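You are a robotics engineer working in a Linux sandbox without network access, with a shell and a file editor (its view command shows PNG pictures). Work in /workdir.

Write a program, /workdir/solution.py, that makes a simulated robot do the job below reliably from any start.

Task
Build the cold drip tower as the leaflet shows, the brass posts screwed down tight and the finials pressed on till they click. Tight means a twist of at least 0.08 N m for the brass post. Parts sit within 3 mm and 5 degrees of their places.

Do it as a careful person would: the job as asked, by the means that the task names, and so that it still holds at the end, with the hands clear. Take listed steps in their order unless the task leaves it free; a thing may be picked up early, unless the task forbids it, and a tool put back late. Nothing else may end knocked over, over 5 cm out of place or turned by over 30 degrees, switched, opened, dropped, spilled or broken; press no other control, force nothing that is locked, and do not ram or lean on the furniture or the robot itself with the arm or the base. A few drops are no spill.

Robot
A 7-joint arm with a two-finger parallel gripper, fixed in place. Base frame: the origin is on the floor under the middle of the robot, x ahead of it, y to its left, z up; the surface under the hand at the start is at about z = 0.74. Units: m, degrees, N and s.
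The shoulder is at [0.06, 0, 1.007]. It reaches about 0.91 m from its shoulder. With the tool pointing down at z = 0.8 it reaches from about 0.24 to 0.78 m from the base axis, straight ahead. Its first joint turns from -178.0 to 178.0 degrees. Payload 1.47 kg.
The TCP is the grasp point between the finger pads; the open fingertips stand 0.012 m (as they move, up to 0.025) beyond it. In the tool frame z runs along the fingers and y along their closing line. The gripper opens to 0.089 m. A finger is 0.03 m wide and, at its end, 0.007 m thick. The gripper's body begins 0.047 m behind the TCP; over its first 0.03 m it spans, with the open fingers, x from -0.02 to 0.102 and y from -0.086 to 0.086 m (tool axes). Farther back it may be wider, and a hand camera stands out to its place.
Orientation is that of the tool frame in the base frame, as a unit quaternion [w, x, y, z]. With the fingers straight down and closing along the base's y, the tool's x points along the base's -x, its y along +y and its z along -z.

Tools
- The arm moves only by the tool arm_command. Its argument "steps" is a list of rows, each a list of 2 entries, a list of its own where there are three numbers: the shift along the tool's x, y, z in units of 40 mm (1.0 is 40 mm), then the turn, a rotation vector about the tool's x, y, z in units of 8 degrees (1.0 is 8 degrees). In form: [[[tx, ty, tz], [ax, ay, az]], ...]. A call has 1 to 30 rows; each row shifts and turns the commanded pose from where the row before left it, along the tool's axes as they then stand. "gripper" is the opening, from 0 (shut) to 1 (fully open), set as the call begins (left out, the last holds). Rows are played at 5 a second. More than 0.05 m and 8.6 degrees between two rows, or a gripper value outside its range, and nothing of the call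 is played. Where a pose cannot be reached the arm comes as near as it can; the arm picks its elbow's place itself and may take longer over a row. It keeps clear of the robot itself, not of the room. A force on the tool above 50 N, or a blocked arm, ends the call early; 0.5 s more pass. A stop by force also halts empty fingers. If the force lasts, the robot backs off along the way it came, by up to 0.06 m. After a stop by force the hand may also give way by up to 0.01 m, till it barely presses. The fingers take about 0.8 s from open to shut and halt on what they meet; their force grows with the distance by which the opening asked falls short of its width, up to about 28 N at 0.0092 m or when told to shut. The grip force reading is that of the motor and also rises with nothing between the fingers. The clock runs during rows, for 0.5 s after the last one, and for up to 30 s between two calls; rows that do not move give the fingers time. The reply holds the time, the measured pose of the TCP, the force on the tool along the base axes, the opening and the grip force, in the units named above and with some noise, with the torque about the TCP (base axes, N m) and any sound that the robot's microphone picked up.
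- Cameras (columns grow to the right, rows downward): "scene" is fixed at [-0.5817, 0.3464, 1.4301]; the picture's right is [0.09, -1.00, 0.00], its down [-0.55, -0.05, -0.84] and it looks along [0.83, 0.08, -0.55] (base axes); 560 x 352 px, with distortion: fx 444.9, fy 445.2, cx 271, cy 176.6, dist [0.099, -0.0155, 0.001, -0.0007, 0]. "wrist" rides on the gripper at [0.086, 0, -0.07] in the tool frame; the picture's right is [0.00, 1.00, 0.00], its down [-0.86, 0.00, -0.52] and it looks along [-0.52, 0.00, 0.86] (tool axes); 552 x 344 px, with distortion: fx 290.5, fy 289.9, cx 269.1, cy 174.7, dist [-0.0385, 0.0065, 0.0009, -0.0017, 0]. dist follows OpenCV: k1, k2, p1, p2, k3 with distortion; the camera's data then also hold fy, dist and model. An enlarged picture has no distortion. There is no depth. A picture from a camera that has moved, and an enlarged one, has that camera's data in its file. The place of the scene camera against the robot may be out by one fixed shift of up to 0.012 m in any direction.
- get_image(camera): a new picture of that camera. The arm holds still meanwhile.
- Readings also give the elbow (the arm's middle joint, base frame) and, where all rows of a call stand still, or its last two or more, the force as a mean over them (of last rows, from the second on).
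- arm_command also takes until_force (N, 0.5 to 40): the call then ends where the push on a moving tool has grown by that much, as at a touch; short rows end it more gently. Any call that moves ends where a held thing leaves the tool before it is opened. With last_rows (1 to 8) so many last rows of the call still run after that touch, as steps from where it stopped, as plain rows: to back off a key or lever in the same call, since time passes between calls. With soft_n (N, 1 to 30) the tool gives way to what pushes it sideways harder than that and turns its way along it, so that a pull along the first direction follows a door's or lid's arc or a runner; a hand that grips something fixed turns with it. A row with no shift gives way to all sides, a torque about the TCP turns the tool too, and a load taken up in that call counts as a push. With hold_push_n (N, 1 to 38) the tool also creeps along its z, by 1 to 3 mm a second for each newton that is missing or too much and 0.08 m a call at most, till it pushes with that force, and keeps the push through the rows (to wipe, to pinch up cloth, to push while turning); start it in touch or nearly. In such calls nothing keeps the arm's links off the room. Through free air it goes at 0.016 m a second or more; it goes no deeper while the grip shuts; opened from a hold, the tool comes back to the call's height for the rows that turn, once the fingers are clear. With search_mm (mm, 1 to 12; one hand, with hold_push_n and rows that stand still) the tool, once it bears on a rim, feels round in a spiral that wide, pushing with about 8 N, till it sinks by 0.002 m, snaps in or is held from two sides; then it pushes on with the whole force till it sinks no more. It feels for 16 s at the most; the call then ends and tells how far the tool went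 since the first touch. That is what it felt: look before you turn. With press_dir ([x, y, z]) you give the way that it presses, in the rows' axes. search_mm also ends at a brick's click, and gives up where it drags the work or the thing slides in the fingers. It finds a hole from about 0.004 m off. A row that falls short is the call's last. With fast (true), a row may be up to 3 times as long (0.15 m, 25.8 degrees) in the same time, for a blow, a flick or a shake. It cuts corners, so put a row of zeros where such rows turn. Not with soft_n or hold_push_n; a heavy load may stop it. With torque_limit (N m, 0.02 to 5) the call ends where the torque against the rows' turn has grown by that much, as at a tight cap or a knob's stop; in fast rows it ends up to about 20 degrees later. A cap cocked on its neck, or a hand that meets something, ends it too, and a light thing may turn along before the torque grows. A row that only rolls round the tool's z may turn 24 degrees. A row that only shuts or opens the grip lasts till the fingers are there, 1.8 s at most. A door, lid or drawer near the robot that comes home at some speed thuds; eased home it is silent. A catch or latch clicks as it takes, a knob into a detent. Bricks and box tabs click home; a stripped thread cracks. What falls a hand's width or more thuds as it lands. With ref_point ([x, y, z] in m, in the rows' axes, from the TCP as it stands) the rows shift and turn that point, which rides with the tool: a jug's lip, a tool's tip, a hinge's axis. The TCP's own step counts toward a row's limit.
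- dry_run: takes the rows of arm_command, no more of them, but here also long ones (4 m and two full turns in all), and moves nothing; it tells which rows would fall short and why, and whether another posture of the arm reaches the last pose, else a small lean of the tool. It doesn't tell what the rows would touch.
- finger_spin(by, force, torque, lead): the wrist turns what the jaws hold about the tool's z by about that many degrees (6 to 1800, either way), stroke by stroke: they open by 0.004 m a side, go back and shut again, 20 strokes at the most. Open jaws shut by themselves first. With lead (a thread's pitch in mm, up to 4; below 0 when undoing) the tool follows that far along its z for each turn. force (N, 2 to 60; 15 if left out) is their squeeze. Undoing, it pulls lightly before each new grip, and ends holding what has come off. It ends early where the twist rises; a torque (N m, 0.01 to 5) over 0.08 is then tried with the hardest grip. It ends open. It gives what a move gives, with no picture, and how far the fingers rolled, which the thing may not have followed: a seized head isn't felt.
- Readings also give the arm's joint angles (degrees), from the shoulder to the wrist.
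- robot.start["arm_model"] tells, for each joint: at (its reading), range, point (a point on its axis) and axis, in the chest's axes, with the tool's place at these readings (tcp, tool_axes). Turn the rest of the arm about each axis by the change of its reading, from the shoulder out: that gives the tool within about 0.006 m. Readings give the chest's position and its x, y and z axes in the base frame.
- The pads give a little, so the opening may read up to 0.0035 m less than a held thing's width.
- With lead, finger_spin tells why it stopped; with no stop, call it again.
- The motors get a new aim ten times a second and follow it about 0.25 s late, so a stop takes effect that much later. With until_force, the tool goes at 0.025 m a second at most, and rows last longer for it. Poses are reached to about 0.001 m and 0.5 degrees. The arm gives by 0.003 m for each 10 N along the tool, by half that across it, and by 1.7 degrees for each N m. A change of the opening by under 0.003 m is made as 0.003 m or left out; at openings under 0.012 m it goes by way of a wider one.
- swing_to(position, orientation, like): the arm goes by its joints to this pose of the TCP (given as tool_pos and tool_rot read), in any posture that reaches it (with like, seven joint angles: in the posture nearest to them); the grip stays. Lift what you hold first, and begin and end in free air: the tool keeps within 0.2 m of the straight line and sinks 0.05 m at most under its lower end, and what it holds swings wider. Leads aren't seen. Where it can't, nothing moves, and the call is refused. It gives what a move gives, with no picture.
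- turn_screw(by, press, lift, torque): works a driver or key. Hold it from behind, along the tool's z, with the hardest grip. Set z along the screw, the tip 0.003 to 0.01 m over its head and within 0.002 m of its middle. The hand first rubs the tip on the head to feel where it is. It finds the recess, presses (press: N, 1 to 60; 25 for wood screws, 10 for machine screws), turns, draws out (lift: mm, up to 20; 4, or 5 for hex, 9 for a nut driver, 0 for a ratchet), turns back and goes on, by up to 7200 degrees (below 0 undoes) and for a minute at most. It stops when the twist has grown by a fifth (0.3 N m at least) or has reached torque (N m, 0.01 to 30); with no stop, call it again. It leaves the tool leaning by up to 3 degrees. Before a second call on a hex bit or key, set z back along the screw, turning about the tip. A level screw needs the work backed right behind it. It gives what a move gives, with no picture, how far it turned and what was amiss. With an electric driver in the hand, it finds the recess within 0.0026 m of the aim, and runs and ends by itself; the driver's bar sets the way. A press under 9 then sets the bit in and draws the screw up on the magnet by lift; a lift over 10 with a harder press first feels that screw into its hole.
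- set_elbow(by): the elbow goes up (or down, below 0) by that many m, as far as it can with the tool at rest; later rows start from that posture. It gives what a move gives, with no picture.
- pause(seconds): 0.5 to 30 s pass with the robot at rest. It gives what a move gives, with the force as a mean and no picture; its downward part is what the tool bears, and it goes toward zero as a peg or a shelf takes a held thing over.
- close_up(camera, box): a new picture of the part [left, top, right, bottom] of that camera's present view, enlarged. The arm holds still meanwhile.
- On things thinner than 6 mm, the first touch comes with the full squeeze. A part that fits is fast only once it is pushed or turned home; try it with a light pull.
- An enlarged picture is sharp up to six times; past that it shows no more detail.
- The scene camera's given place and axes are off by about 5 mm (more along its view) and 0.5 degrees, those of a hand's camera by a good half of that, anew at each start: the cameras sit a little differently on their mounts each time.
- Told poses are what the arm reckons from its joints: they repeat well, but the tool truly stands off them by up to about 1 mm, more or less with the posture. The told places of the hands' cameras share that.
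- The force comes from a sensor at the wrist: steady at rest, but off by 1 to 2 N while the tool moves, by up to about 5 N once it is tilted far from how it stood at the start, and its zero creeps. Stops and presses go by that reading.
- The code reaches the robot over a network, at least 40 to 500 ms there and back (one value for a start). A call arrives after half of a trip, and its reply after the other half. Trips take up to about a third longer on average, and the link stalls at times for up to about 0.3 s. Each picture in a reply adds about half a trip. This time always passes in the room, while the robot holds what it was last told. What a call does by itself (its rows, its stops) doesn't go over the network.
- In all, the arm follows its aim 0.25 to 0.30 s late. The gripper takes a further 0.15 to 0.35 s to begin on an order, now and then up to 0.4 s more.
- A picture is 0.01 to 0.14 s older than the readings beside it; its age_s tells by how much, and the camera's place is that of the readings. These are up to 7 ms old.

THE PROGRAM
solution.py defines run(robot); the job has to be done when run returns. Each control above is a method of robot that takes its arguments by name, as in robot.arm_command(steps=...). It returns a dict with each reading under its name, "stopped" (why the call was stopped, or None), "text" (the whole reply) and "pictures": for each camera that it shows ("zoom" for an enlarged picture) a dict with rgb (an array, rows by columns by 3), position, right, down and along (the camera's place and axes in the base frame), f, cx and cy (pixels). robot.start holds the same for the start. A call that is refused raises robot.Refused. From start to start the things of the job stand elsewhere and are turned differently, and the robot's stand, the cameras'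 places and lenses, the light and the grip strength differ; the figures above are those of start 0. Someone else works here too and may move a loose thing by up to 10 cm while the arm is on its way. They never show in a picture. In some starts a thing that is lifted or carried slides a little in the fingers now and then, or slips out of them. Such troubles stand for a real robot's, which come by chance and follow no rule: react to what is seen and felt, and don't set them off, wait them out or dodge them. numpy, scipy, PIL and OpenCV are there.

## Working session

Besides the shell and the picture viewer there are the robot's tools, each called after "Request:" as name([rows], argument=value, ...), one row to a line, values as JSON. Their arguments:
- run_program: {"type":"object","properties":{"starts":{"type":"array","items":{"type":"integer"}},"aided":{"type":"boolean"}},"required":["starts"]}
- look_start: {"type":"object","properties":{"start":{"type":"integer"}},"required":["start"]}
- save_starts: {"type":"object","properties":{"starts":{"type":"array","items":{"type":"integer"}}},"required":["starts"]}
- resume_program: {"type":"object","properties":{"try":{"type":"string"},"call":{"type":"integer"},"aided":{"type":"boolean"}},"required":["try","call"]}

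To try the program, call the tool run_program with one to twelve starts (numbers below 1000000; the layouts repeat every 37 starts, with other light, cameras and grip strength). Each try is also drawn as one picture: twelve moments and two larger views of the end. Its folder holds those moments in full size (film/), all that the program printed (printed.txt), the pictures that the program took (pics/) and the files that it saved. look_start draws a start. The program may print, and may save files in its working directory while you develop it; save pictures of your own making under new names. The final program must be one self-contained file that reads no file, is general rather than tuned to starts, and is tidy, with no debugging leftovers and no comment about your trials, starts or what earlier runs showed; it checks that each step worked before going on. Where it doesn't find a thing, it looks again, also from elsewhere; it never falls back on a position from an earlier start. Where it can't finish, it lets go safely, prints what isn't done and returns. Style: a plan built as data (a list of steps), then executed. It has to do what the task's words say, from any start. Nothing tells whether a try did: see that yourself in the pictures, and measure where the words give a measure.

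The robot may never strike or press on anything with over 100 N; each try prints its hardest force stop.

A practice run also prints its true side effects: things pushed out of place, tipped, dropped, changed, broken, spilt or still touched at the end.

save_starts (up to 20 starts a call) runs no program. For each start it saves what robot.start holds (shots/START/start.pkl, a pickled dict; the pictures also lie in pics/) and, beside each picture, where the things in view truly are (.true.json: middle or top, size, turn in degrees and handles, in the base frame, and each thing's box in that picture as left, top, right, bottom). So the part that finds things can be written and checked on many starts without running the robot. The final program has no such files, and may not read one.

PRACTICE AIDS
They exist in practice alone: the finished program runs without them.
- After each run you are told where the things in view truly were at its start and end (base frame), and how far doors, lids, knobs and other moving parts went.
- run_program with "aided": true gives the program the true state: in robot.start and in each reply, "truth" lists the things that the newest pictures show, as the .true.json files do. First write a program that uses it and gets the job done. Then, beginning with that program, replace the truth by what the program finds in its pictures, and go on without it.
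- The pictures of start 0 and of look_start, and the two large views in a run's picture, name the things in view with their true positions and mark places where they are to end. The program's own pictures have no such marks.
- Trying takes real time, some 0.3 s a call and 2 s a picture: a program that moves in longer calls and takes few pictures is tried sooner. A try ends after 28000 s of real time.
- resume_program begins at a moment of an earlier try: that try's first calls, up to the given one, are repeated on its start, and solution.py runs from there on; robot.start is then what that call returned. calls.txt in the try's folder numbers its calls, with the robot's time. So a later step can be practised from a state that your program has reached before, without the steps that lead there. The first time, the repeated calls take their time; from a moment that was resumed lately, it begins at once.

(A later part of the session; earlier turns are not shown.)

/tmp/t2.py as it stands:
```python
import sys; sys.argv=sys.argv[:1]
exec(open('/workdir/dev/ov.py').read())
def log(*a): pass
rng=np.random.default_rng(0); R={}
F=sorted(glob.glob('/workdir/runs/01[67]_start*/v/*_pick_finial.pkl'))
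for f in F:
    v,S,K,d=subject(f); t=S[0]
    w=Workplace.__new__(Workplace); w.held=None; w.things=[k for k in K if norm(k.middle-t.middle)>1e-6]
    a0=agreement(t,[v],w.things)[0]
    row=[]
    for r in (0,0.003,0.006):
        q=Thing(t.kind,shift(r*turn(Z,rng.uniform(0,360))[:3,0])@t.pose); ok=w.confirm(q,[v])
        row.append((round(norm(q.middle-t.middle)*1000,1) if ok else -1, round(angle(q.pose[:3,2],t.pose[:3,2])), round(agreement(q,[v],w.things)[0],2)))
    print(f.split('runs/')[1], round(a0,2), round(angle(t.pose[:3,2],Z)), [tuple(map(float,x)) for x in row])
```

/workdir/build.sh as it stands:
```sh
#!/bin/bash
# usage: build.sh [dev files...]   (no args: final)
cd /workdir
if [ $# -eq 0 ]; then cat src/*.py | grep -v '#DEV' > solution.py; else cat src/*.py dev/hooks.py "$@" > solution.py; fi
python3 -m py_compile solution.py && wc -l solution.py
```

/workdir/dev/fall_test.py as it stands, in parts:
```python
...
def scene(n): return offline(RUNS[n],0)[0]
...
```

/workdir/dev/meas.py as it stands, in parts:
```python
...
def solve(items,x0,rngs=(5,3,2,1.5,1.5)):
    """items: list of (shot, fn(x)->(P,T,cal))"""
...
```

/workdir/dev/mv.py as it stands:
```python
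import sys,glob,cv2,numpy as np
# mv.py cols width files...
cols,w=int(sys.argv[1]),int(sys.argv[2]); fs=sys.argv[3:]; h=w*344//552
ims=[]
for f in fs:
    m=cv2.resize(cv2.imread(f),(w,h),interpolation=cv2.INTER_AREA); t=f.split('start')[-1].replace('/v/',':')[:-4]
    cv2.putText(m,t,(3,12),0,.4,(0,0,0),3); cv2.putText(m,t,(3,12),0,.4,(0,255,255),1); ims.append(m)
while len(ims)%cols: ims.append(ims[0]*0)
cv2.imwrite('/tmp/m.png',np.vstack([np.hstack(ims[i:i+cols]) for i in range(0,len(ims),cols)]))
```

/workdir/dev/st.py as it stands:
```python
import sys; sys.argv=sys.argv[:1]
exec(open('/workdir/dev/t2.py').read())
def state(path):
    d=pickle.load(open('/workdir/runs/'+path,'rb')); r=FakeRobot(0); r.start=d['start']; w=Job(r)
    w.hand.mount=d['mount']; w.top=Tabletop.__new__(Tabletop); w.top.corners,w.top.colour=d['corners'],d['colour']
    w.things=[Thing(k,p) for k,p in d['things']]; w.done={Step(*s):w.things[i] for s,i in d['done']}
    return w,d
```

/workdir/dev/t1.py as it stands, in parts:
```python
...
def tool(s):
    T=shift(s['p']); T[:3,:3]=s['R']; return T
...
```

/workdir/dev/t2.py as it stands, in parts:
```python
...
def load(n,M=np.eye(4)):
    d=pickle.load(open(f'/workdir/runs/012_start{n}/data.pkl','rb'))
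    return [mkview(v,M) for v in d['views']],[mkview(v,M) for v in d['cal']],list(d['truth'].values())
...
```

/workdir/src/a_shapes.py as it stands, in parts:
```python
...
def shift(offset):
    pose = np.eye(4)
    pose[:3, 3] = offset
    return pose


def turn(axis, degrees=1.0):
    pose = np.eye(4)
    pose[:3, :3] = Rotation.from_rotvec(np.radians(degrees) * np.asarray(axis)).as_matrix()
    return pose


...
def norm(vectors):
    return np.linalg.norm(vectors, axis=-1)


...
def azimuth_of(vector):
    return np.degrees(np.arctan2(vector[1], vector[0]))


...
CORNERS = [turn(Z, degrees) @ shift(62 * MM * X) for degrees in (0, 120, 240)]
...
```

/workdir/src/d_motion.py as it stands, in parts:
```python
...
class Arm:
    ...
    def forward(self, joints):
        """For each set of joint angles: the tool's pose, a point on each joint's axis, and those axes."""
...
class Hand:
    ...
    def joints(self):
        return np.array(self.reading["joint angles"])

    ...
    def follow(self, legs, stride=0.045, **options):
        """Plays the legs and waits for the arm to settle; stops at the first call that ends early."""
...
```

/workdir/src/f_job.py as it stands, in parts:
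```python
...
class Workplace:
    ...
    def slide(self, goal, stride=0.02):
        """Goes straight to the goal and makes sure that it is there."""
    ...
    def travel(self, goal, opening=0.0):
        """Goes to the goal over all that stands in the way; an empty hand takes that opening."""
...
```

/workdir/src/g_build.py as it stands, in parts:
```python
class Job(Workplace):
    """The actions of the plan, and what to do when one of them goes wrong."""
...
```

```bash
cd /workdir && grep -n "CORNERS\b" src/a_shapes.py | head; grep -n '"finial"' -A3 src/a_shapes.py | head -20; cat > /tmp/r2.py <<'E'
exec(open('/workdir/dev/st.py').read())
import json,glob
w,d=state('028_start23/s/'+sorted(os.listdir('/workdir/runs/028_start23/s'))[0])
for z in (0.8,0.84):
  for r in (0.2,0.24,0.28,0.3,0.32,0.34):
    tools=np.array([shift(w.arm.foot*[1,1,0]+[r,0,z])@turn(X,180)])
    j,ok=w.arm.solve(tools); print(z,r,ok,j.round())
for n in range(20):
    t=json.load(open(glob.glob(f'/workdir/shots/{n}/pics/*scene.true.json')[0]))
    t=t if isinstance(t,list) else t['things']
    print(n,[(x['name'],x.get('middle'),x.get('turn')) for x in t if 'base' in x['name']])
E
python3 /tmp/r2.py
```

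```text
267:CORNERS = [turn(Z, degrees) @ shift(62 * MM * X) for degrees in (0, 120, 240)]
271:                  *pegs(4, 13.2, [corner[:3, 3] / MM + 24 * Z for corner in CORNERS]), period=120),
290:    "finial": Shape(Turned([(0, 12), (4.3, 12), (4.3, 1.2), (5.5, 0), (8.5, 0), (9, 0.5), (9, 12.5), (8.5, 12.5),
291-                            (10.5, 16.5), (10.5, 22), (8, 27), (3.5, 29), (0, 29)])),
292-    "valve": Shape(Turned([(0, 0), (1.5, 0), (3, 13), (8, 13), (9, 14), (9, 30), (19, 30), (19, 38.4), (18.4, 39),
293-                           (6, 39), (6, 47.5), (4.5, 49), (0, 49)])),
0.8 0.2 [False] [[ -0. -55.   0. 158.  -0.  56.   0.]]
0.8 0.24 [False] [[ -0. -44.   0. 158.  -0.  45.   0.]]
0.8 0.28 [False] [[ -0. -20.   0. 158.  -0.  32.   0.]]
0.8 0.3 [False] [[ -0. -14.   0. 158.  -0.  31.   0.]]
0.8 0.32 [False] [[ -0.  -9.   0. 158.  -0.  30.   0.]]
0.8 0.34 [ True] [[ -0.  -5.   0. 155.  -0.  30.   0.]]
0.84 0.2 [False] [[ -0. -55.   0. 158.  -0.  61.   0.]]
0.84 0.24 [False] [[ -0. -45.   0. 158.  -0.  51.   0.]]
0.84 0.28 [False] [[ -0. -27.   0. 158.  -0.  42.   0.]]
0.84 0.3 [False] [[ -0. -21.   0. 158.  -0.  40.   0.]]
0.84 0.32 [ True] [[ -0. -16.   0. 157.  -0.  39.   0.]]
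0.84 0.34 [ True] [[ -0. -12.   0. 153.  -0.  39.   0.]]
0 []
1 []
2 []
3 []
4 []
5 []
6 []
7 []
8 []
9 []
10 []
11 []
12 []
13 []
14 []
15 []
16 []
17 []
18 []
19 []
```

```bash
cd /workdir && ls shots/0 shots/0/pics; python3 - <<'E'
import json,glob,pickle
t=json.load(open(glob.glob('/workdir/shots/0/pics/*scene.true.json')[0]))
print(type(t), t[:2] if isinstance(t,list) else {k:(v[:2] if isinstance(v,list) else v) for k,v in t.items()})
L=t if isinstance(t,list) else t['things']
print([x.get('name') for x in L])
E
grep -rn "near the robot" runs/*/printed.txt | cut -c1-200 | head
```

```text
shots/0:
pics
start.pkl

shots/0/pics:
000_scene.json
000_scene.png
000_scene.true.json
000_wrist.json
000_wrist.png
000_wrist.true.json
<class 'dict'> {'time_s': 0.0, 'things': [{'name': 'black post', 'centre': [0.144, 0.683, 0.816], 'size': [0.018, 0.018, 0.128], 'yaw': -39.0, 'tilt': 0, 'foot_top_z': [0.752, 0.88], 'box': [143, 198, 159, 248]}, {'name': 'black post', 'centre': [0.199, 0.639, 0.816], 'size': [0.018, 0.018, 0.128], 'yaw': -39.0, 'tilt': 0, 'foot_top_z': [0.752, 0.88], 'box': [171, 185, 185, 232]}]}
['black post', 'black post', 'black post', 'walnut yoke', 'maple yoke', 'amber flask', 'brew cylinder', 'steel sieve', 'china spreader', 'drip valve', 'water cylinder', 'walnut lid', 'brass post', 'brass finial', 'brass post', 'brass finial']
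runs/027_start20/printed.txt:3:Trying to put the flask: the arm was stopped (stopped in row 29: the arm was blocked (arm near the robot's body); the commanded pose is now the measured one).
runs/027_start20/printed.txt:4:Trying to put the flask: the arm was stopped (stopped in row 3: the arm was blocked (arm near the robot's body); the commanded pose is now the measured one).
```

```bash
cd /workdir && cat > /tmp/r3.py <<'E'
exec(open('/workdir/dev/st.py').read())
import glob
rows=[]
for dname in sorted(glob.glob('/workdir/runs/02[2-8]_start*')):
    fs=sorted(glob.glob(dname+'/s/*.pkl'))
    if not fs: continue
    d=pickle.load(open(fs[0],'rb'))
    b=[p for k,p in d['things'] if k=='base'][0]
    n=int(dname.split('start')[1])
    rs=[norm((b@c)[:2,3]-[0.06,0]) for c in CORNERS]
    rows.append((n%37,n,b[:2,3].round(3),round(azimuth_of(b[:3,0])%120),np.round(sorted(rs),3)))
for r in sorted(rows,key=lambda r:r[:2]): print(*r)
E
python3 /tmp/r3.py
```

```text
0 37 [0.353 0.368] 45 [0.437 0.45  0.532]
0 74 [0.353 0.368] 45 [0.437 0.449 0.532]
1 38 [0.41  0.009] 120 [0.322 0.326 0.413]
1 75 [0.41 0.01] 120 [0.322 0.326 0.412]
2 39 [ 0.461 -0.09 ] 2 [0.37  0.399 0.471]
2 39 [ 0.46 -0.09] 0 [0.371 0.396 0.471]
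2 76 [ 0.46 -0.09] 120 [0.371 0.396 0.47 ]
3 40 [0.463 0.262] 25 [0.445 0.461 0.542]
3 40 [0.459 0.262] 45 [0.439 0.462 0.538]
3 77 [0.459 0.262] 45 [0.439 0.462 0.538]
4 41 [ 0.46 -0.14] 0 [0.379 0.417 0.483]
4 78 [ 0.46 -0.14] 0 [0.379 0.417 0.483]
5 42 [ 0.46  -0.039] 0 [0.37  0.381 0.464]
5 79 [ 0.459 -0.04 ] 0 [0.368 0.38  0.463]
6 43 [ 0.459 -0.09 ] 0 [0.37  0.395 0.47 ]
6 43 [ 0.459 -0.09 ] 0 [0.37  0.395 0.47 ]
6 80 [ 0.46 -0.09] 0 [0.371 0.396 0.471]
7 44 [ 0.41 -0.14] 120 [0.331 0.373 0.435]
7 81 [ 0.41 -0.14] 0 [0.331 0.373 0.435]
8 45 [0.41 0.06] 120 [0.319 0.339 0.417]
8 45 [0.41 0.06] 120 [0.319 0.339 0.417]
9 46 [0.353 0.368] 45 [0.437 0.449 0.532]
10 47 [0.461 0.263] 47 [0.439 0.465 0.54 ]
10 47 [0.46  0.262] 45 [0.439 0.462 0.539]
11 48 [0.41 0.01] 0 [0.322 0.325 0.412]
12 49 [0.425 0.297] 45 [0.437 0.449 0.532]
13 50 [0.389 0.331] 45 [0.439 0.439 0.529]
14 51 [ 0.46 -0.04] 120 [0.369 0.38  0.463]
15 52 [0.459 0.262] 45 [0.439 0.462 0.539]
16 53 [0.46 0.01] 0 [0.371 0.374 0.462]
16 53 [0.459 0.01 ] 0 [0.371 0.374 0.462]
17 54 [0.46  0.261] 45 [0.439 0.462 0.539]
18 55 [ 0.46 -0.14] 0 [0.379 0.417 0.483]
19 56 [0.409 0.01 ] 120 [0.321 0.325 0.411]
20 20 [0.425 0.297] 45 [0.437 0.448 0.532]
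23 23 [0.41 0.06] 120 [0.319 0.338 0.416]
24 24 [0.461 0.262] 45 [0.44  0.463 0.54 ]
```

```bash
cd /workdir && grep -n '"robot"' -B1 -A3 src/a_shapes.py; cat dev/none.py; cat dev/hooks.py | head -70; cat > /tmp/near.py <<'E'

def run(robot):
    job = Job(robot); hand = job.hand
    az = -60
    for roll in (180, 90):
      for z in (0.84, 0.77):
        def pose(r, z): return shift(job.arm.foot*[1,1,0]) @ turn(Z, az) @ shift([r, 0, z]) @ turn(Z, roll+180) @ turn(X, 180)
        job.travel(pose(0.40, 1.05))
        job.slide(pose(0.40, z))
        for r in (0.34, 0.32, 0.30, 0.28, 0.26, 0.24, 0.22, 0.2):
            reply = hand.follow([[hand.tool, pose(r, z)]], 0.02)
            print(roll, z, r, round(norm(hand.tool[:3,3]-pose(r,z)[:3,3])*1000,1), hand.joints, reply['stopped'], reply['force'])
            if reply['stopped']: break
        hand.follow([[hand.tool, pose(0.40, z)]], 0.02)
        print('back', hand.joints)
E
./build.sh /tmp/near.py
```

```text
275-                     Slab([rectangle(-210, 0, 210, 186)], 2), period=360),
276:    "robot": Shape(Turned([(0, 0), (70, 0), (70, 180), (95, 220), (95, 320), (0, 320)])),
277-    "cup": Shape(Turned([(0, 0), (30, 0), (30, 7), (16, 7), (16, 37), (10.5, 37), (10.5, 7), (0, 7)])),
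278-    "brass post": post(88),
279-    "black post": post(105),



import pickle, time, resource, os
np.set_printoptions(precision=2, suppress=True, linewidth=200)
_T0 = time.time()
_LOG = open('log.txt', 'w')
_N = [0]
_NAMES = {'amber flask': 'flask', 'steel sieve': 'sieve', 'china spreader': 'spreader', 'drip valve': 'valve', 'walnut lid': 'lid', 'brass finial': 'finial'}
def log(*a): print(*a, file=_LOG, flush=True)
def packview(v): return dict(png=cv2.imencode('.png', v.rgb)[1], f=v.f, centre=v.centre, told=v.told, pose=v.pose, open=np.packbits(v.open))
def dump(name, views, job, **more):
    pickle.dump(dict(views=[packview(v) for v in views], things=[(t.kind, t.pose) for t in job.things], mount=job.hand.mount,
                     corners=job.top.corners, colour=job.top.colour, start={k: v for k, v in job.hand.robot.start.items() if k != 'pictures'},
                     held=job.held and (job.held.kind, job.held.pose), tool=job.hand.tool, truth=job.hand.reading.get('truth'),
                     done=[(tuple(s), job.things.index(t)) for s, t in job.done.items()], **more), open(f'{name}.pkl', 'wb'))
def show(name, view, things, job, blockers=None):
    _N[0] += 1
    os.makedirs('v', exist_ok=True)
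    name = f'v/{_N[0]:03d}_{name}_{things[0].kind.replace(" ", "")}'
    dump(name, [view], job, subject=[(t.kind, t.pose) for t in things])
    m = view.rgb.copy()
    for t in things:
        P, W = contour(t, view.eye, job.besides() if blockers is None else blockers)
        for u in view.project(P)[::2]:
            if np.abs(u).max() < 5000: cv2.circle(m, tuple(np.int32(u * 16)), 8, (255, 0, 255), -1, cv2.LINE_AA, 4)
        near = [k for k in job.hand.reading.get('truth') or [] if _NAMES.get(k['name'], k['name']) == t.kind and 'centre' in k]
        if near and name.count('seat') == 0:
            k = min(near, key=lambda k: norm(k['centre'] - t.middle))
            log('      truth-est', name, (k['centre'] - t.middle) * 1000, 'tilt', k.get('tilt'), round(angle(t.pose[:3, 2], Z), 1))
    cv2.imwrite(name + '.jpg', m[..., ::-1])
def save(job):
    os.makedirs('s', exist_ok=True)
    pickle.dump(dict(things=[(t.kind, t.pose) for t in job.things], mount=job.hand.mount, corners=job.top.corners, colour=job.top.colour,
                     held=job.held and (job.held.kind, job.held.pose), hold=job.hold and (job.hold.pose, job.hold.pinch, job.hold.width, job.hold.wide, 0), first=job.taken and job.taken[1], doubt=job.doubt, refuge=job.refuge,
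                     start=job.hand.robot.start, calls=job.hand.calls,
                     done=[(tuple(s), job.things.index(t)) for s, t in job.done.items()]), open(f's/{job.hand.calls}.pkl', 'wb'))
def restore(robot, path):
    d = pickle.load(open(path, 'rb'))
    now = robot.start
    class R:
        start, Refused = d['start'], robot.Refused
        def __getattr__(s, k): return getattr(robot, k)
    job = Job(R())
    job.hand.reading = {**d['start'], **now}
    job.hand.mount, job.hand.calls = d['mount'], d['calls']
    job.top = Tabletop.__new__(Tabletop); job.top.corners, job.top.colour = d['corners'], d['colour']
    job.things = [Thing(k, p) for k, p in d['things']]
    job.done = {Step(*s): job.things[i] for s, i in d['done']}
    job.held, job.hold, job.doubt, job.refuge = d['held'] and Thing(*d['held']), d['hold'] and Hold(*d['hold']), d['doubt'], d['refuge']
    job.taken = job.hold, d['first']
    job.hand.call('pause', seconds=0.5)
    return job
2005 solution.py
```

View /workdir/start0/pics/000_scene.png

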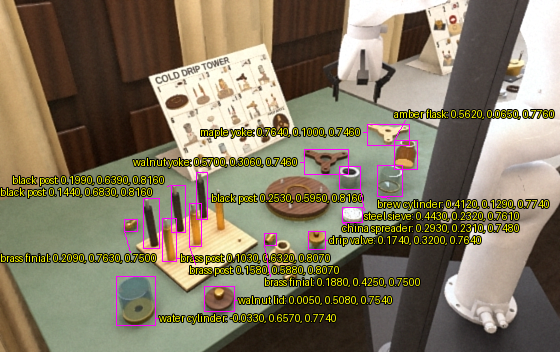

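```bash
cd /workdir && sed -i 's/az = -60/az = -45/; s/(0.84, 0.77)/(0.84, 0.79)/' /tmp/near.py && ./build.sh /tmp/near.py
```

```text
2005 solution.py
```

Request:
run_program(starts=[0], aided=true)

```text
start 0: the program ran to its end; ended at 118 s after 55 calls; force stops 0; side effects: none; picture: runs/029_start0/film.png
truly, at the start (base frame, m): black post middle [0.144, 0.683, 0.816], turned -39.0 degrees; black post middle [0.199, 0.639, 0.816], turned -39.0 degrees; black post middle [0.253, 0.595, 0.816], turned -39.0 degrees; walnut yoke middle [0.57, 0.306, 0.746], turned -31.0 degrees; maple yoke middle [0.764, 0.1, 0.746], turned -36.0 degrees; amber flask middle [0.562, 0.065, 0.776], turned -99.0 degrees; brew cylinder middle [0.412, 0.129, 0.774], turned 85.0 degrees; steel sieve middle [0.443, 0.232, 0.761], turned 5.0 degrees; china spreader middle [0.293, 0.231, 0.748], turned -95.0 degrees; drip valve middle [0.174, 0.32, 0.764], turned 13.0 degrees; water cylinder middle [-0.033, 0.657, 0.774], turned -159.0 degrees; walnut lid middle [0.005, 0.508, 0.754], turned -109.0 degrees; brass post middle [0.103, 0.632, 0.807], turned -39.0 degrees; brass finial middle [0.209, 0.763, 0.75], turned -90.0 degrees; brass post middle [0.158, 0.588, 0.807], turned -39.0 degrees; brass finial middle [0.188, 0.425, 0.75], turned -136.0 degrees
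truly, at the end (base frame, m): black post middle [0.144, 0.683, 0.816], turned -39.0 degrees; black post middle [0.199, 0.639, 0.816], turned -39.0 degrees; black post middle [0.253, 0.595, 0.816], turned -39.0 degrees; walnut yoke middle [0.57, 0.306, 0.746], turned -31.0 degrees; maple yoke middle [0.764, 0.1, 0.746], turned -36.0 degrees; amber flask middle [0.562, 0.065, 0.776], turned -99.0 degrees; brew cylinder middle [0.412, 0.129, 0.774], turned 85.0 degrees; steel sieve middle [0.443, 0.232, 0.761], turned 5.0 degrees; china spreader middle [0.293, 0.231, 0.748], turned -95.0 degrees; drip valve middle [0.174, 0.32, 0.764], turned 13.0 degrees; water cylinder middle [-0.033, 0.657, 0.774], turned -159.0 degrees; walnut lid middle [0.005, 0.508, 0.754], turned -109.0 degrees; brass post middle [0.103, 0.632, 0.807], turned -39.0 degrees; brass finial middle [0.209, 0.763, 0.75], turned -90.0 degrees; brass post middle [0.158, 0.588, 0.807], turned -39.0 degrees; brass finial middle [0.188, 0.425, 0.75], turned -136.0 degrees
.   10.3] None [0.0, 0.0, -0.1]
180 0.84 0.24 0.5 [-30.7 -38.2 -17.7 171.3 -14.9  46.4  10.8] None [-0.1, -0.1, -0.2]
180 0.84 0.22 0.2 [-27.9 -45.7 -22.1 174.5 -20.2  50.8  14.6] None [0.2, -0.1, -0.2]
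180 0.84 0.2 0.4 [-22.4 -56.  -30.6 177.1 -29.6  58.4  20.6] None [-0.1, 0.1, -0.5]
back [  1.7  -1.9 -46.7 141.6  -2.   39.7   1.3]
180 0.79 0.34 0.9 [-17.5  -3.8 -28.2 155.5  -4.2  28.    3.1] None [-0.2, -0.1, -0.2]
180 0.79 0.32 0.6 [-18.6  -7.8 -28.  159.4  -7.5  27.4   5.2] None [0.2, -0.2, -0.4]
180 0.79 0.3 0.7 [-20.6 -11.8 -27.  163.  -11.7  28.    8.3] None [-0.1, 0.1, -0.2]
180 0.79 0.28 0.5 [-22.7 -16.1 -25.9 166.7 -14.9  28.7  10.6] None [-0.3, 0.1, -0.3]
180 0.79 0.26 0.6 [-24.8 -20.6 -24.9 170.3 -17.7  29.7  11.7] None [0.1, -0.2, -0.1]
180 0.79 0.24 0.6 [-27.3 -26.  -24.4 174.2 -19.3  31.3  12.2] None [0.0, -0.2, -0.2]
180 0.79 0.22 0.8 [-29.9 -31.3 -22.6 177.8 -21.6  33.4  13.9] None [0.0, 0.1, -0.1]
180 0.79 0.2 0.3 [-27.7 -40.  -29.4 181.1 -30.3  39.   18. ] None [-0.2, 0.1, -0.3]
back [ -7.2   8.  -36.9 143.1   9.1  30.9  -6.5]
90 0.84 0.34 0.9 [-19.2 -13.6 -26.7 153.3  -9.8  39.1  97.3] None [0.0, 0.1, -0.5]
90 0.84 0.32 0.3 [-20.5 -18.  -26.  156.8 -11.7  40.2  98.6] None [0.3, 0.1, -0.4]
90 0.84 0.3 0.5 [-22.1 -22.5 -24.8 160.4 -13.8  41.2 100.1] None [0.0, -0.5, -0.3]
90 0.84 0.28 0.4 [-24.2 -27.8 -23.3 164.4 -16.   42.3 101.8] None [0.1, -0.3, -0.4]
90 0.84 0.26 0.9 [-24.8 -33.  -23.5 167.8 -18.3  44.2 103.3] None [0.0, -0.2, -0.1]
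90 0.84 0.24 0.6 [-26.5 -38.4 -22.2 170.6 -18.7  47.6 104.2] None [0.0, 0.3, -0.4]
90 0.84 0.22 0.6 [-28.6 -45.5 -21.6 174.4 -19.5  50.8 103.5] None [-0.1, -0.2, -0.3]
90 0.84 0.2 0.3 [-21.7 -56.7 -31.2 177.3 -30.7  58.7 111.7] None [-0.1, -0.1, -0.4]
back [  4.5  -1.6 -49.5 141.3  -1.8  40.2  91.2]
90 0.79 0.34 0.4 [-12.2  -4.1 -33.7 155.4  -4.5  27.9  92.7] None [-0.1, 0.0, -0.1]
90 0.79 0.32 0.7 [-13.8  -8.1 -32.8 158.9  -9.7  28.5  97.2] None [-0.3, -0.1, -0.1]
90 0.79 0.3 0.7 [-16.1 -12.3 -32.2 163.1 -13.7  28.   99.5] None [-0.1, 0.2, 0.1]
90 0.79 0.28 0.5 [-18.7 -16.6 -30.7 166.7 -17.3  28.8 102. ] None [-0.3, -0.6, -0.7]
90 0.79 0.26 0.4 [-21.5 -21.1 -28.9 170.1 -20.7  30.4 104.2] None [0.0, -0.3, -0.3]
90 0.79 0.24 0.7 [-24.3 -26.4 -27.8 173.9 -22.9  31.8 105.2] None [-0.1, -0.1, -0.3]
90 0.79 0.22 0.5 [-26.2 -32.3 -28.2 177.5 -26.4  34.4 106.6] None [-0.1, 0.3, 0.0]
90 0.79 0.2 0.4 [-27.6 -40.1 -29.8 181.2 -30.3  39.1 108.2] None [-0.2, 0.2, 0.0]
back [ -7.3   7.8 -37.  143.3   9.4  30.7  83. ]
```

```bash
cd /workdir && cat runs/027_start20/printed.txt | cut -c1-160; ls runs/027_start20; awk '{printf "%s:%s:%s ", $1,$2,substr($4,1,5)} NR%14==0{print ""}' runs/027_start20/calls.txt | sed -n '15,32p'
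```

```text
Trying to put the flask: the flask slipped out of the fingers.
Trying to put the flask: the flask slipped out of the fingers.
Trying to put the flask: the arm was stopped (stopped in row 29: the arm was blocked (arm near the robot's body); the commanded pose is now the measured one).
Trying to put the flask: the arm was stopped (stopped in row 3: the arm was blocked (arm near the robot's body); the commanded pose is now the measured one).
Trying to put the spreader: the spreader slipped out of the fingers.
Trying to put the valve: the valve slipped out of the fingers.
The tower is built.
calls.txt
film.png
printed.txt
solution.py
197:447.8:set_e 198:449.2:arm_c 199:449.3:close 200:450.6:arm_c 201:451.8:arm_c 202:455.8:arm_c 203:457.0:arm_c 204:458.8:arm_c 205:461.0:arm_c 206:461.9:set_e 207:465.7:arm_c 208:467.1:arm_c 209:467.1:close 210:467.4:close 
211:469.3:arm_c 212:471.3:arm_c 213:473.1:arm_c 214:475.5:arm_c 215:475.6:close 216:477.2:arm_c 217:478.4:arm_c 218:478.4:close 219:479.8:arm_c 220:484.0:arm_c 221:546.4:finge 222:566.8:finge 223:568.2:arm_c 224:570.6:arm_c 
225:570.6:close 226:574.0:arm_c 227:575.8:arm_c 228:577.2:arm_c 229:577.2:close 230:578.5:arm_c 231:582.5:arm_c 232:584.3:arm_c 233:586.5:arm_c 234:588.9:arm_c 235:590.5:pause 236:595.3:arm_c 237:596.5:arm_c 238:596.5:close 
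239:596.7:close 240:596.8:close 241:596.9:close 242:597.0:close 243:601.5:arm_c 244:602.7:arm_c 245:602.7:close 246:602.8:close 247:603.0:close 248:603.1:close 249:603.2:close 250:607.6:arm_c 251:608.8:arm_c 252:608.9:close 
253:609.0:close 254:609.2:close 255:609.3:close 256:609.4:close 257:629.3:arm_c 258:631.5:arm_c 259:633.3:arm_c 260:633.4:close 261:634.7:arm_c 262:635.9:arm_c 263:639.9:arm_c 264:641.0:arm_c 265:643.0:arm_c 266:645.2:arm_c 
267:652.0:arm_c 268:654.0:arm_c 269:655.1:set_e 270:656.3:arm_c 271:656.4:close 272:657.9:arm_c 273:659.1:arm_c 274:661.4:arm_c 275:663.2:arm_c 276:665.6:arm_c 277:674.2:arm_c 278:675.0:arm_c 279:676.8:arm_c 280:678.8:arm_c 
281:678.9:close 282:680.2:arm_c 283:684.2:arm_c 284:685.4:arm_c 285:687.3:arm_c 286:689.5:arm_c 287:691.5:set_e 288:696.9:arm_c 289:698.5:pause 290:699.5:set_e 291:703.9:arm_c 292:705.1:arm_c 293:705.2:close 294:705.3:close 
295:705.4:close 296:705.5:close 297:705.6:close 298:710.1:arm_c 299:711.3:arm_c 300:711.3:close 301:711.4:close 302:711.6:close 303:711.7:close 304:711.8:close 305:716.2:arm_c 306:717.4:arm_c 307:717.5:close 308:717.6:close 
309:717.7:close 310:717.8:close 311:718.0:close 312:739.9:arm_c 313:742.0:arm_c 314:743.8:arm_c 315:743.9:close 316:748.2:arm_c 317:749.4:arm_c 318:751.2:arm_c 319:753.4:arm_c 320:760.2:arm_c 321:761.2:arm_c 322:762.2:set_e 
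323:763.4:arm_c 324:763.5:close 325:765.0:arm_c 326:767.4:arm_c 327:769.2:arm_c 328:771.5:arm_c 329:772.7:set_e 330:780.7:arm_c 331:783.9:arm_c 332:785.8:set_e 333:788.0:arm_c 334:789.1:arm_c 335:789.2:close 336:789.3:close 
337:789.5:close 338:789.6:close 339:789.7:close 340:790.8:set_e 341:795.0:arm_c 342:795.9:set_e 343:797.1:arm_c 344:797.1:close 345:797.3:close 346:797.4:close 347:797.5:close 348:797.6:close 349:798.8:set_e 350:802.9:arm_c 
351:804.2:set_e 352:805.4:arm_c 353:805.5:close 354:805.6:close 355:805.7:close 356:805.9:close 357:806.0:close 358:808.4:set_e 359:815.0:arm_c 360:816.4:arm_c 361:817.3:set_e 362:819.9:arm_c 363:820.9:set_e 364:822.1:arm_c 
365:822.2:close 366:822.3:close 367:822.4:close 368:822.5:close 369:822.7:close 370:824.2:set_e 371:828.4:arm_c 372:829.6:arm_c 373:829.7:close 374:829.8:close 375:829.9:close 376:830.0:close 377:830.1:close 378:834.6:arm_c 
379:835.5:set_e 380:836.6:arm_c 381:836.7:close 382:836.8:close 383:837.0:close 384:837.1:close 385:837.2:close 386:839.8:set_e 387:846.3:arm_c 388:848.5:arm_c 389:849.4:set_e 390:851.4:arm_c 391:853.4:arm_c 392:853.5:close 
393:854.8:arm_c 394:858.8:arm_c 395:860.8:arm_c 396:862.9:arm_c 397:864.4:set_e 398:870.4:arm_c 399:871.5:set_e 400:872.9:arm_c 401:873.0:close 402:873.3:close 403:875.3:arm_c 404:875.4:close 405:875.7:close 406:877.1:arm_c 
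407:878.2:arm_c 408:880.2:arm_c 409:882.0:arm_c 410:884.4:arm_c 411:884.5:close 412:885.8:set_e 413:888.4:arm_c 414:890.2:arm_c 415:892.0:arm_c 416:892.1:close 417:893.4:arm_c 418:897.6:arm_c 419:898.8:arm_c 420:900.6:arm_c 
421:902.8:arm_c 422:905.5:set_e 423:909.9:arm_c 424:911.1:arm_c 425:911.1:close 426:911.4:close 427:913.5:arm_c 428:916.6:arm_c 429:917.8:arm_c 430:919.6:arm_c 431:922.0:arm_c 432:922.1:close 433:925.2:arm_c 434:927.2:arm_c 
435:928.8:arm_c 436:928.9:close 437:930.2:arm_c 438:934.2:arm_c 439:935.4:arm_c 440:937.3:arm_c 441:939.5:arm_c 442:946.7:arm_c 443:948.0:arm_c 444:948.1:close 445:948.5:close 446:950.5:arm_c 447:953.1:arm_c 448:954.3:arm_c 
```

```bash
cd /workdir && cat > /tmp/p.py <<'E'

def run(robot):
    print(robot.start['text'])
    r = robot.get_image(camera='scene')
E
./build.sh /tmp/p.py
```

```text
1994 solution.py
```

Request:
resume_program(try="027_start20", call=330, aided=true)

```text
start 20: the program ran to its end; ended at 781 s after 1 calls; force stops 0; side effects: none; picture: runs/030_start20/film.png
truly, at the start (base frame, m): black post middle [0.22, 0.643, 0.816], turned -37.0 degrees; black post middle [0.276, 0.601, 0.816], turned -37.0 degrees; black post middle [0.332, 0.559, 0.816], turned -37.0 degrees; walnut yoke middle [0.6, 0.19, 0.746], turned -34.0 degrees; maple yoke middle [0.857, 0.192, 0.746], turned 10.0 degrees; amber flask middle [0.71, 0.025, 0.776], turned 131.0 degrees; brew cylinder middle [0.544, 0.046, 0.774], turned 105.0 degrees; steel sieve middle [0.582, -0.114, 0.761], turned -46.0 degrees; china spreader middle [0.706, -0.142, 0.748], turned -134.0 degrees; drip valve middle [0.312, 0.377, 0.764], turned -69.0 degrees; water cylinder middle [0.475, 0.118, 0.774],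 turned -149.0 degrees; walnut lid middle [0.276, 0.215, 0.754], turned 156.0 degrees; brass post middle [0.181, 0.591, 0.807], turned -37.0 degrees; brass finial middle [0.048, 0.389, 0.75], turned 179.0 degrees; brass post middle [0.237, 0.549, 0.807], turned -37.0 degrees; brass finial middle [0.377, 0.53, 0.75], turned -94.0 degrees
truly, at the end (base frame, m): black post middle [0.22, 0.643, 0.816], turned -37.0 degrees; black post middle [0.276, 0.601, 0.816], turned -37.0 degrees; black post middle [0.332, 0.559, 0.816], turned -37.0 degrees; walnut yoke middle [0.6, 0.188, 0.746], turned -32.0 degrees; maple yoke middle [0.857, 0.192, 0.746], turned 10.0 degrees; amber flask middle [0.018, 0.48, 0.768], turned 67.0 degrees; brew cylinder middle [0.544, 0.046, 0.774], turned 105.0 degrees; steel sieve middle [0.582, -0.114, 0.761], turned -46.0 degrees; china spreader middle [0.706, -0.142, 0.748], turned -134.0 degrees; drip valve middle [0.312, 0.377, 0.764], turned -69.0 degrees; water cylinder middle [0.475, 0.118, 0.774], turned -149.0 degrees; walnut lid middle [0.276, 0.215, 0.754], turned 156.0 degrees; brass post middle [0.468, 0.341, 0.82], turned -78.0 degrees; brass finial middle [0.048, 0.389, 0.75], turned 179.0 degrees; brass post middle [0.365, 0.313, 0.82], turned -55.0 degrees; brass finial middle [0.377, 0.53, 0.75], turned -94.0 degrees
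t: 780.7
tool_pos: [-0.0784, 0.5268, 0.9287]
tool_rot: [0.134, 0.867, -0.119, 0.465]
force: [-1.6, -0.8, -0.4]
ft_torque: [0.04, -0.13, 0.15]
opening: 0.0508
finger_force: 0.0
joint angles: [109.7, 74.4, 58.3, 26.5, -88.7, 141.4, 131.0]
elbow: [-0.08, 0.2581, 1.0589]
joints allow a turn about the tool's z of: [40.0, -300.0]
chest position: [-0.0003, -0.0001, 1.0069]
chest axes: [[1.0, 0.0001, 0.0002], [-0.0001, 1.0, 0.0001], [-0.0002, -0.0001, 1.0]]
stops so far: 1
stopped in row 29: the arm was blocked (arm near the robot's body); the commanded pose is now the measured one
```

```bash
cd /workdir && cat > /tmp/near.py <<'E'

def run(robot):
    job = Job(robot); hand = job.hand
    def pose(j6, j7): return job.arm.forward(np.array([[-45, 20, 0, 50, 0, j6, j7]], float))[0][0]
    for j7 in (0, 45, 90, 130, 160, -90, -130, -160):
        job.travel(pose(110, j7), 0.085)
        for j6 in range(120, 160, 5):
            reply = hand.follow([[hand.tool, pose(j6, j7)]], 0.02)
            miss = round(norm(hand.tool[:3,3]-pose(j6, j7)[:3,3])*1000,1)
            if reply['stopped'] or miss > 3 or abs(hand.joints[5] - j6) > 3: break
        print(j7, j6, miss, hand.joints, reply['stopped'] and reply['stopped'][:70])
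        hand.follow([[hand.tool, pose(110, j7)]], 0.02)
E
./build.sh /tmp/near.py
```

```text
2002 solution.py
```

Request:
run_program(starts=[0], aided=true)

```text
start 0: the program ran to its end; ended at 185 s after 92 calls; force stops 0; side effects: none; picture: runs/031_start0/film.png
truly, at the start (base frame, m): black post middle [0.144, 0.683, 0.816], turned -39.0 degrees; black post middle [0.199, 0.639, 0.816], turned -39.0 degrees; black post middle [0.253, 0.595, 0.816], turned -39.0 degrees; walnut yoke middle [0.57, 0.306, 0.746], turned -31.0 degrees; maple yoke middle [0.764, 0.1, 0.746], turned -36.0 degrees; amber flask middle [0.562, 0.065, 0.776], turned -99.0 degrees; brew cylinder middle [0.412, 0.129, 0.774], turned 85.0 degrees; steel sieve middle [0.443, 0.232, 0.761], turned 5.0 degrees; china spreader middle [0.293, 0.231, 0.748], turned -95.0 degrees; drip valve middle [0.174, 0.32, 0.764], turned 13.0 degrees; water cylinder middle [-0.033, 0.657, 0.774], turned -159.0 degrees; walnut lid middle [0.005, 0.508, 0.754], turned -109.0 degrees; brass post middle [0.103, 0.632, 0.807], turned -39.0 degrees; brass finial middle [0.209, 0.763, 0.75], turned -90.0 degrees; brass post middle [0.158, 0.588, 0.807], turned -39.0 degrees; brass finial middle [0.188, 0.425, 0.75], turned -136.0 degrees
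truly, at the end (base frame, m): black post middle [0.144, 0.683, 0.816], turned -39.0 degrees; black post middle [0.199, 0.639, 0.816], turned -39.0 degrees; black post middle [0.253, 0.595, 0.816], turned -39.0 degrees; walnut yoke middle [0.57, 0.306, 0.746], turned -31.0 degrees; maple yoke middle [0.764, 0.1, 0.746], turned -36.0 degrees; amber flask middle [0.562, 0.065, 0.776], turned -99.0 degrees; brew cylinder middle [0.412, 0.129, 0.774], turned 85.0 degrees; steel sieve middle [0.443, 0.232, 0.761], turned 5.0 degrees; china spreader middle [0.293, 0.231, 0.748], turned -95.0 degrees; drip valve middle [0.174, 0.32, 0.764], turned 13.0 degrees; water cylinder middle [-0.033, 0.657, 0.774], turned -159.0 degrees; walnut lid middle [0.005, 0.508, 0.754], turned -109.0 degrees; brass post middle [0.103, 0.632, 0.807], turned -39.0 degrees; brass finial middle [0.209, 0.763, 0.75], turned -90.0 degrees; brass post middle [0.158, 0.588, 0.807], turned -39.0 degrees; brass finial middle [0.188, 0.425, 0.75], turned -136.0 degrees
0 155 0.2 [-24.   22.6 -33.1  49.6   3.2 155.5 -12.8] None
45 155 0.6 [-30.2  21.2 -23.1  49.8   2.5 155.2  36.5] None
90 155 0.3 [-26.2  21.6 -29.6  50.1   3.4 155.   79.4] None
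130 155 0.7 [-22.3  22.6 -35.7  50.    3.8 155.2 116.6] None
160 155 0.7 [-19.6  23.7 -41.3  49.9   4.7 155.5 144.1] None
-90 155 0.6 [-40.1  20.   -7.8  50.    1.2 155.  -92.3] None
-130 155 0.8 [ -43.4   20.1   -2.4   49.9    0.2  155.  -130.7] None
-160 155 0.5 [ -46.3   20.     1.7   49.8    0.   155.  -159.5] None
```

```bash
cd /workdir && python3 dev/mv.py 2 560 shots/0/pics/000_scene.png shots/1/pics/000_scene.png shots/3/pics/000_scene.png runs/030_start20/pics/*scene.png; for n in 0 1 3; do python3 -c "
import json;d=json.load(open('shots/$n/pics/000_scene.json'));print({k:d[k] for k in d if k in ('position','along','right')})"; done
```

```text
{'position': [-0.5817, 0.3464, 1.4301], 'right': [0.0947, -0.9955, 0.0], 'along': [0.8315, 0.0791, -0.5499]}
{'position': [-0.1232, 0.5659, 1.595], 'right': [-0.7585, -0.6517, 0.0], 'along': [0.3996, -0.4652, -0.7899]}
{'position': [0.6028, -0.5397, 1.6138], 'right': [0.9864, 0.1642, 0.0], 'along': [-0.1175, 0.7059, -0.6985]}
```

View /tmp/m.png

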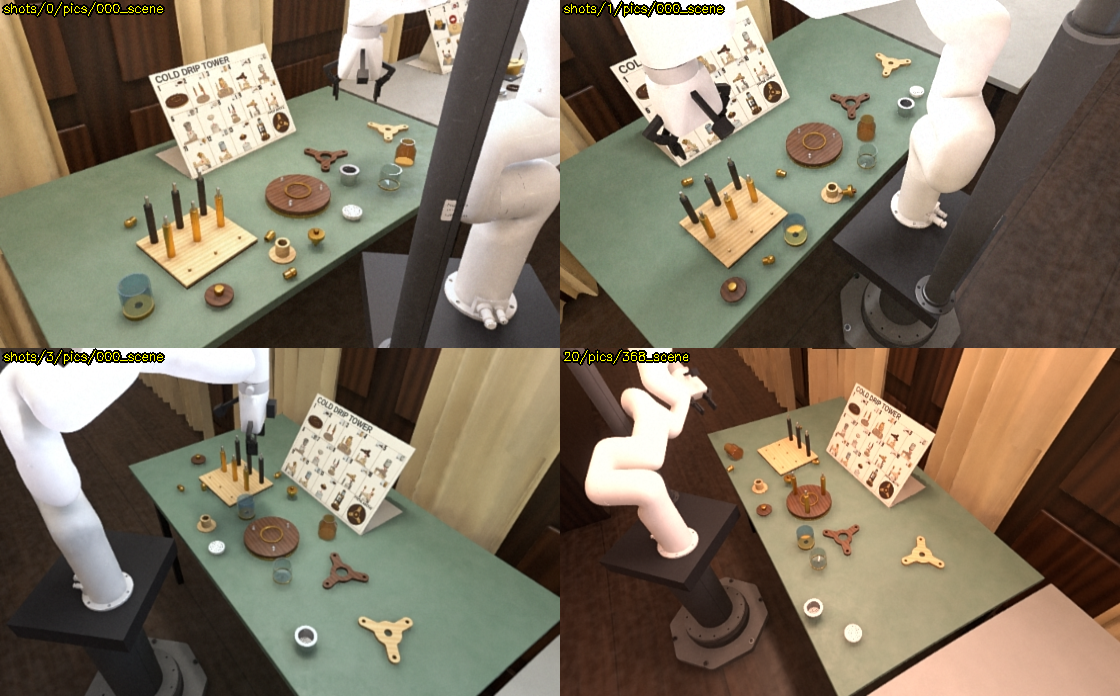

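```bash
cd /workdir && python3 - <<'E'
import json,numpy as np,cv2
def ray(n,u,v):
    d=json.load(open(f'shots/{n}/pics/000_scene.json'))
    K=np.array([[d['f'],0,d['cx']],[0,d.get('fy',d['f']),d['cy']],[0,0,1]])
    x,y=cv2.undistortPoints(np.array([[[u,v]]],float),K,np.array(d['dist']))[0,0]
    return np.array(d['position']), x*np.array(d['right'])+y*np.array(d['down'])+np.array(d['along'])
for u,v in ((377,300),(357,207)):
    p,r=ray(1,u,v); print(p+r*(0.74-p[2])/r[2])
for u,v in ((430,200),(466,200)):
    p,r=ray(0,u,v); print([ (p+r*(x-p[0])/r[0]).round(3) for x in (-0.15,-0.1,-0.05)])
E
python3 dev/mv.py 4 400 shots/{2,4,5,6,7,8,9,10,11,12,13,14,15,16,17,18}/pics/000_scene.png; grep -l "robot's body" runs/*/log.txt runs/*/printed.txt
```

```text
[-0.0966955   0.17218679  0.74      ]
[ 0.07033514 -0.00884092  0.74      ]
[array([-0.15 ,  0.204,  1.124]), array([-0.1  ,  0.188,  1.089]), array([-0.05 ,  0.171,  1.053])]
[array([-0.15 ,  0.166,  1.127]), array([-0.1  ,  0.145,  1.092]), array([-0.05 ,  0.124,  1.057])]
runs/027_start20/printed.txt
runs/030_start20/printed.txt
```

View /tmp/m.png

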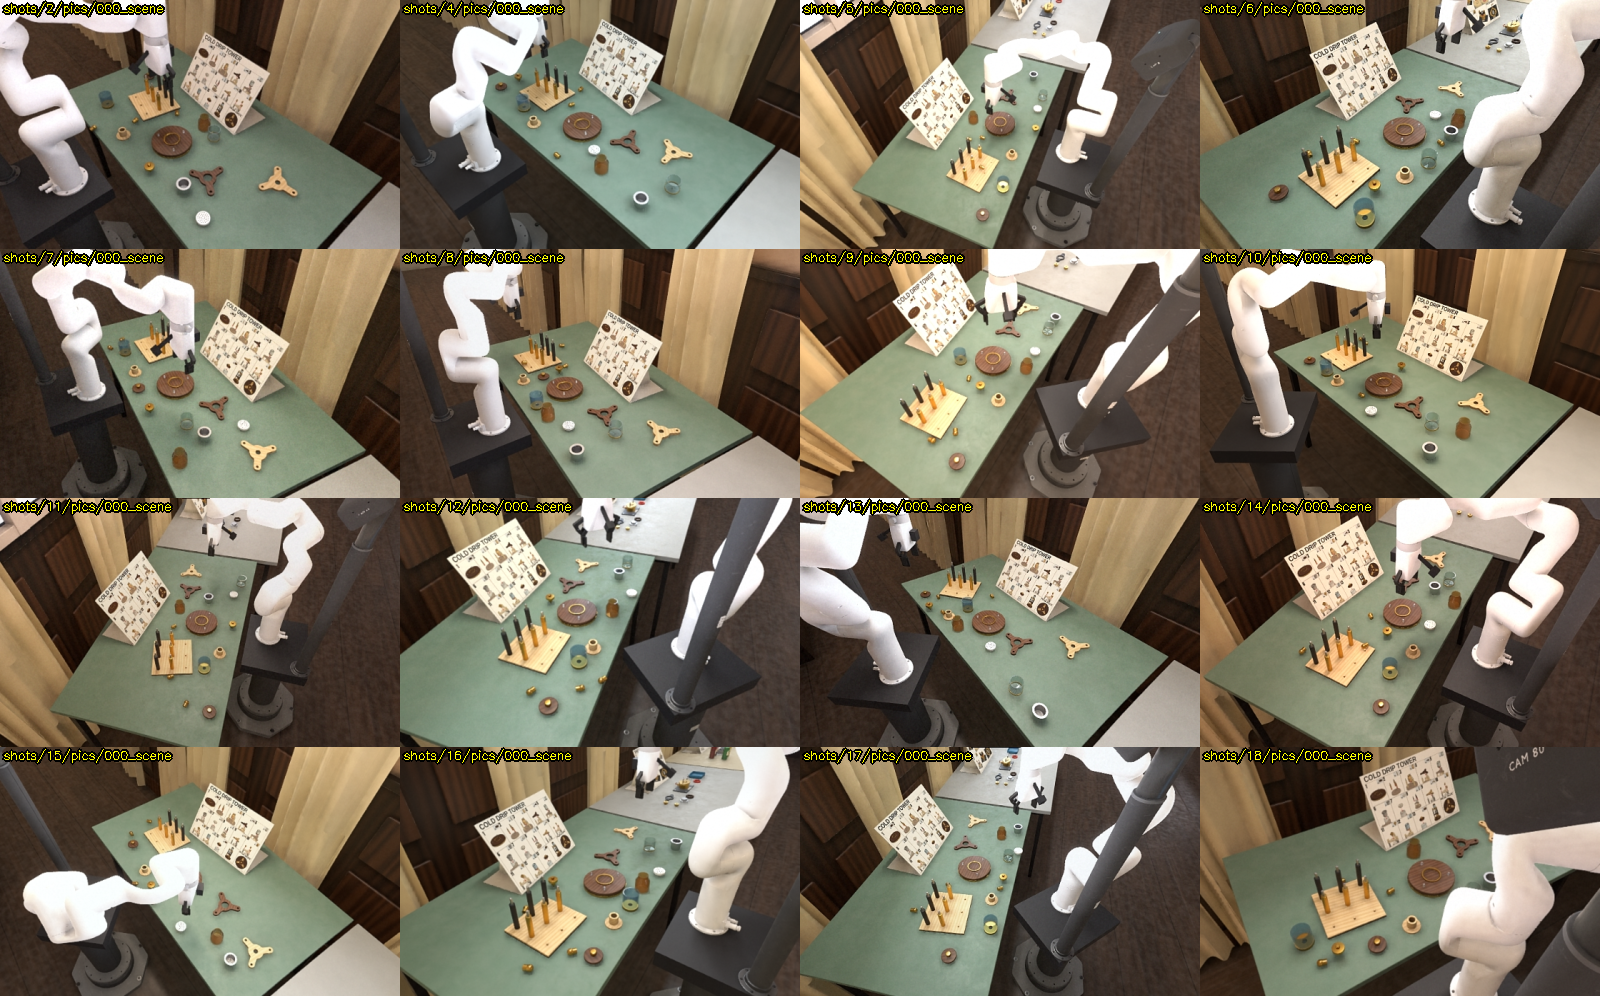

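```bash
cd /workdir && cat > /tmp/near.py <<'E'

def run(robot):
    job = Job(robot); hand = job.hand
    for rest in ([-20, 0, 110, 0, 70, 0], [20, 0, 60, 0, 80, 0], [50, 0, 30, 0, 70, 0], [70, 0, 26, 0, 20, 0], [30, 0, 100, 0, 30, 0]):
        def pose(j1): return job.arm.forward(np.array([[j1, *rest]], float))[0][0]
        try:
            job.travel(pose(90), 0.0)
        except Trouble as t:
            print(t); continue
        for j1 in range(100, 130, 2):
            reply = hand.follow([[hand.tool, pose(j1)]], 0.03)
            miss = round(norm(hand.tool[:3,3]-pose(j1)[:3,3])*1000,1)
            if j1 % 6 == 4: print('  ', j1, hand.joints)
            if reply['stopped'] or miss > 3: break
        print(rest, j1, miss, hand.joints, reply['stopped'] and reply['stopped'][:70])
        hand.follow([[hand.tool, pose(100)]], 0.02)
E
./build.sh /tmp/near.py
```

```text
2006 solution.py
```

Request:
run_program(starts=[1], aided=true)

```text
start 1: the program ran to its end; ended at 128 s after 73 calls; force stops 0; side effects: none; picture: runs/032_start1/film.png
truly, at the start (base frame, m): black post middle [0.459, 0.404, 0.816], turned -90.0 degrees; black post middle [0.459, 0.334, 0.816], turned -90.0 degrees; black post middle [0.459, 0.264, 0.816], turned -90.0 degrees; walnut yoke middle [0.463, -0.207, 0.746], turned -78.0 degrees; maple yoke middle [0.464, -0.453, 0.746], turned 20.0 degrees; amber flask middle [0.322, -0.129, 0.776], turned -154.0 degrees; brew cylinder middle [0.247, -0.033, 0.774], turned 126.0 degrees; steel sieve middle [0.29, -0.291, 0.761], turned 99.0 degrees; china spreader middle [0.311, -0.394, 0.748], turned 160.0 degrees; drip valve middle [0.222, 0.084, 0.756], turned -62.0 degrees; water cylinder middle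 [0.24, 0.268, 0.774], turned -173.0 degrees; walnut lid middle [0.249, 0.459, 0.754], turned 175.0 degrees; brass post middle [0.394, 0.404, 0.807], turned -90.0 degrees; brass finial middle [0.582, 0.341, 0.75], turned -174.0 degrees; brass post middle [0.394, 0.334, 0.807], turned -90.0 degrees; brass finial middle [0.24, 0.359, 0.75], turned 126.0 degrees
truly, at the end (base frame, m): black post middle [0.459, 0.404, 0.816], turned -90.0 degrees; black post middle [0.459, 0.334, 0.816], turned -90.0 degrees; black post middle [0.459, 0.264, 0.816], turned -90.0 degrees; maple yoke middle [0.464, -0.453, 0.746], turned 20.0 degrees; water cylinder middle [0.24, 0.268, 0.774], turned -173.0 degrees; walnut lid middle [0.249, 0.459, 0.754], turned 175.0 degrees; brass post middle [0.394, 0.404, 0.807], turned -90.0 degrees; brass finial middle [0.582, 0.341, 0.75], turned -174.0 degrees; brass post middle [0.394, 0.334, 0.807], turned -90.0 degrees; brass post middle [0.394, 0.264, 0.807], turned -90.0 degrees; brass finial middle [0.409, 0.152, 0.75], turned 132.0 degrees
   100 [ 85.1 -20.2  11.6 109.6   5.7  70.6  -4.1]
   106 [ 87.3 -20.9  14.5 110.    6.9  70.3  -5.3]
   112 [ 89.5 -20.8  17.4 109.5   8.2  71.   -6.6]
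   118 [ 91.9 -21.5  20.  109.7  10.1  70.9  -8. ]
   124 [ 88.3 -22.8  25.7 109.7  13.4  71.4 -10.4]
[-20, 0, 110, 0, 70, 0] 124 14.6 [ 88.3 -22.8  25.7 109.7  13.4  71.4 -10.4] None
   100 [ 84.   20.9  23.6  60.4 -10.1  80.2   4.6]
   106 [ 88.3  21.6  26.2  59.7 -11.2  80.6   4.7]
   112 [ 95.4  21.3  24.7  60.  -10.4  80.4   4.7]
   118 [100.   22.1  27.1  59.1 -11.9  81.4   5.7]
[20, 0, 60, 0, 80, 0] 122 9.9 [102.3  22.3  28.5  59.1 -12.7  81.4   5.8] stopped in row 3: the arm was blocked (arm near the robot's body); the
   100 [ 95.8  51.9  16.2  27.3 -14.8  71.9   3.3]
   106 [101.3  50.2  16.   30.6 -14.4  70.1   3.8]
   112 [106.9  49.7  16.9  31.6 -15.1  69.8   4.2]
[50, 0, 30, 0, 70, 0] 116 17.1 [108.4  52.4  24.4  27.3 -22.   72.5   4.9] stopped in row 3: the arm was blocked (arm near the robot's body); the
   100 [99.  69.4  3.4 27.2 -4.6 19.4  1.5]
   106 [105.9  71.6   0.3  23.1  -0.2  21.2   0.1]
[70, 0, 26, 0, 20, 0] 110 15.5 [109.   72.7   0.3  21.   -0.5  22.4   0.4] None
   100 [ 99.3  29.8   0.8 100.2  -0.8  30.    0.4]
   106 [103.1  30.    3.2 100.1  -2.8  30.    1.8]
   112 [107.6  30.    5.1 100.2  -5.5  29.8   4. ]
   118 [108.3  30.5  11.   99.8 -10.1  30.4   6.6]
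   124 [104.5  32.2  22.3  99.4 -20.7  31.7  13.3]
[30, 0, 100, 0, 30, 0] 128 0.9 [103.6  33.3  28.1  99.2 -26.3  32.7  16.9] None
```

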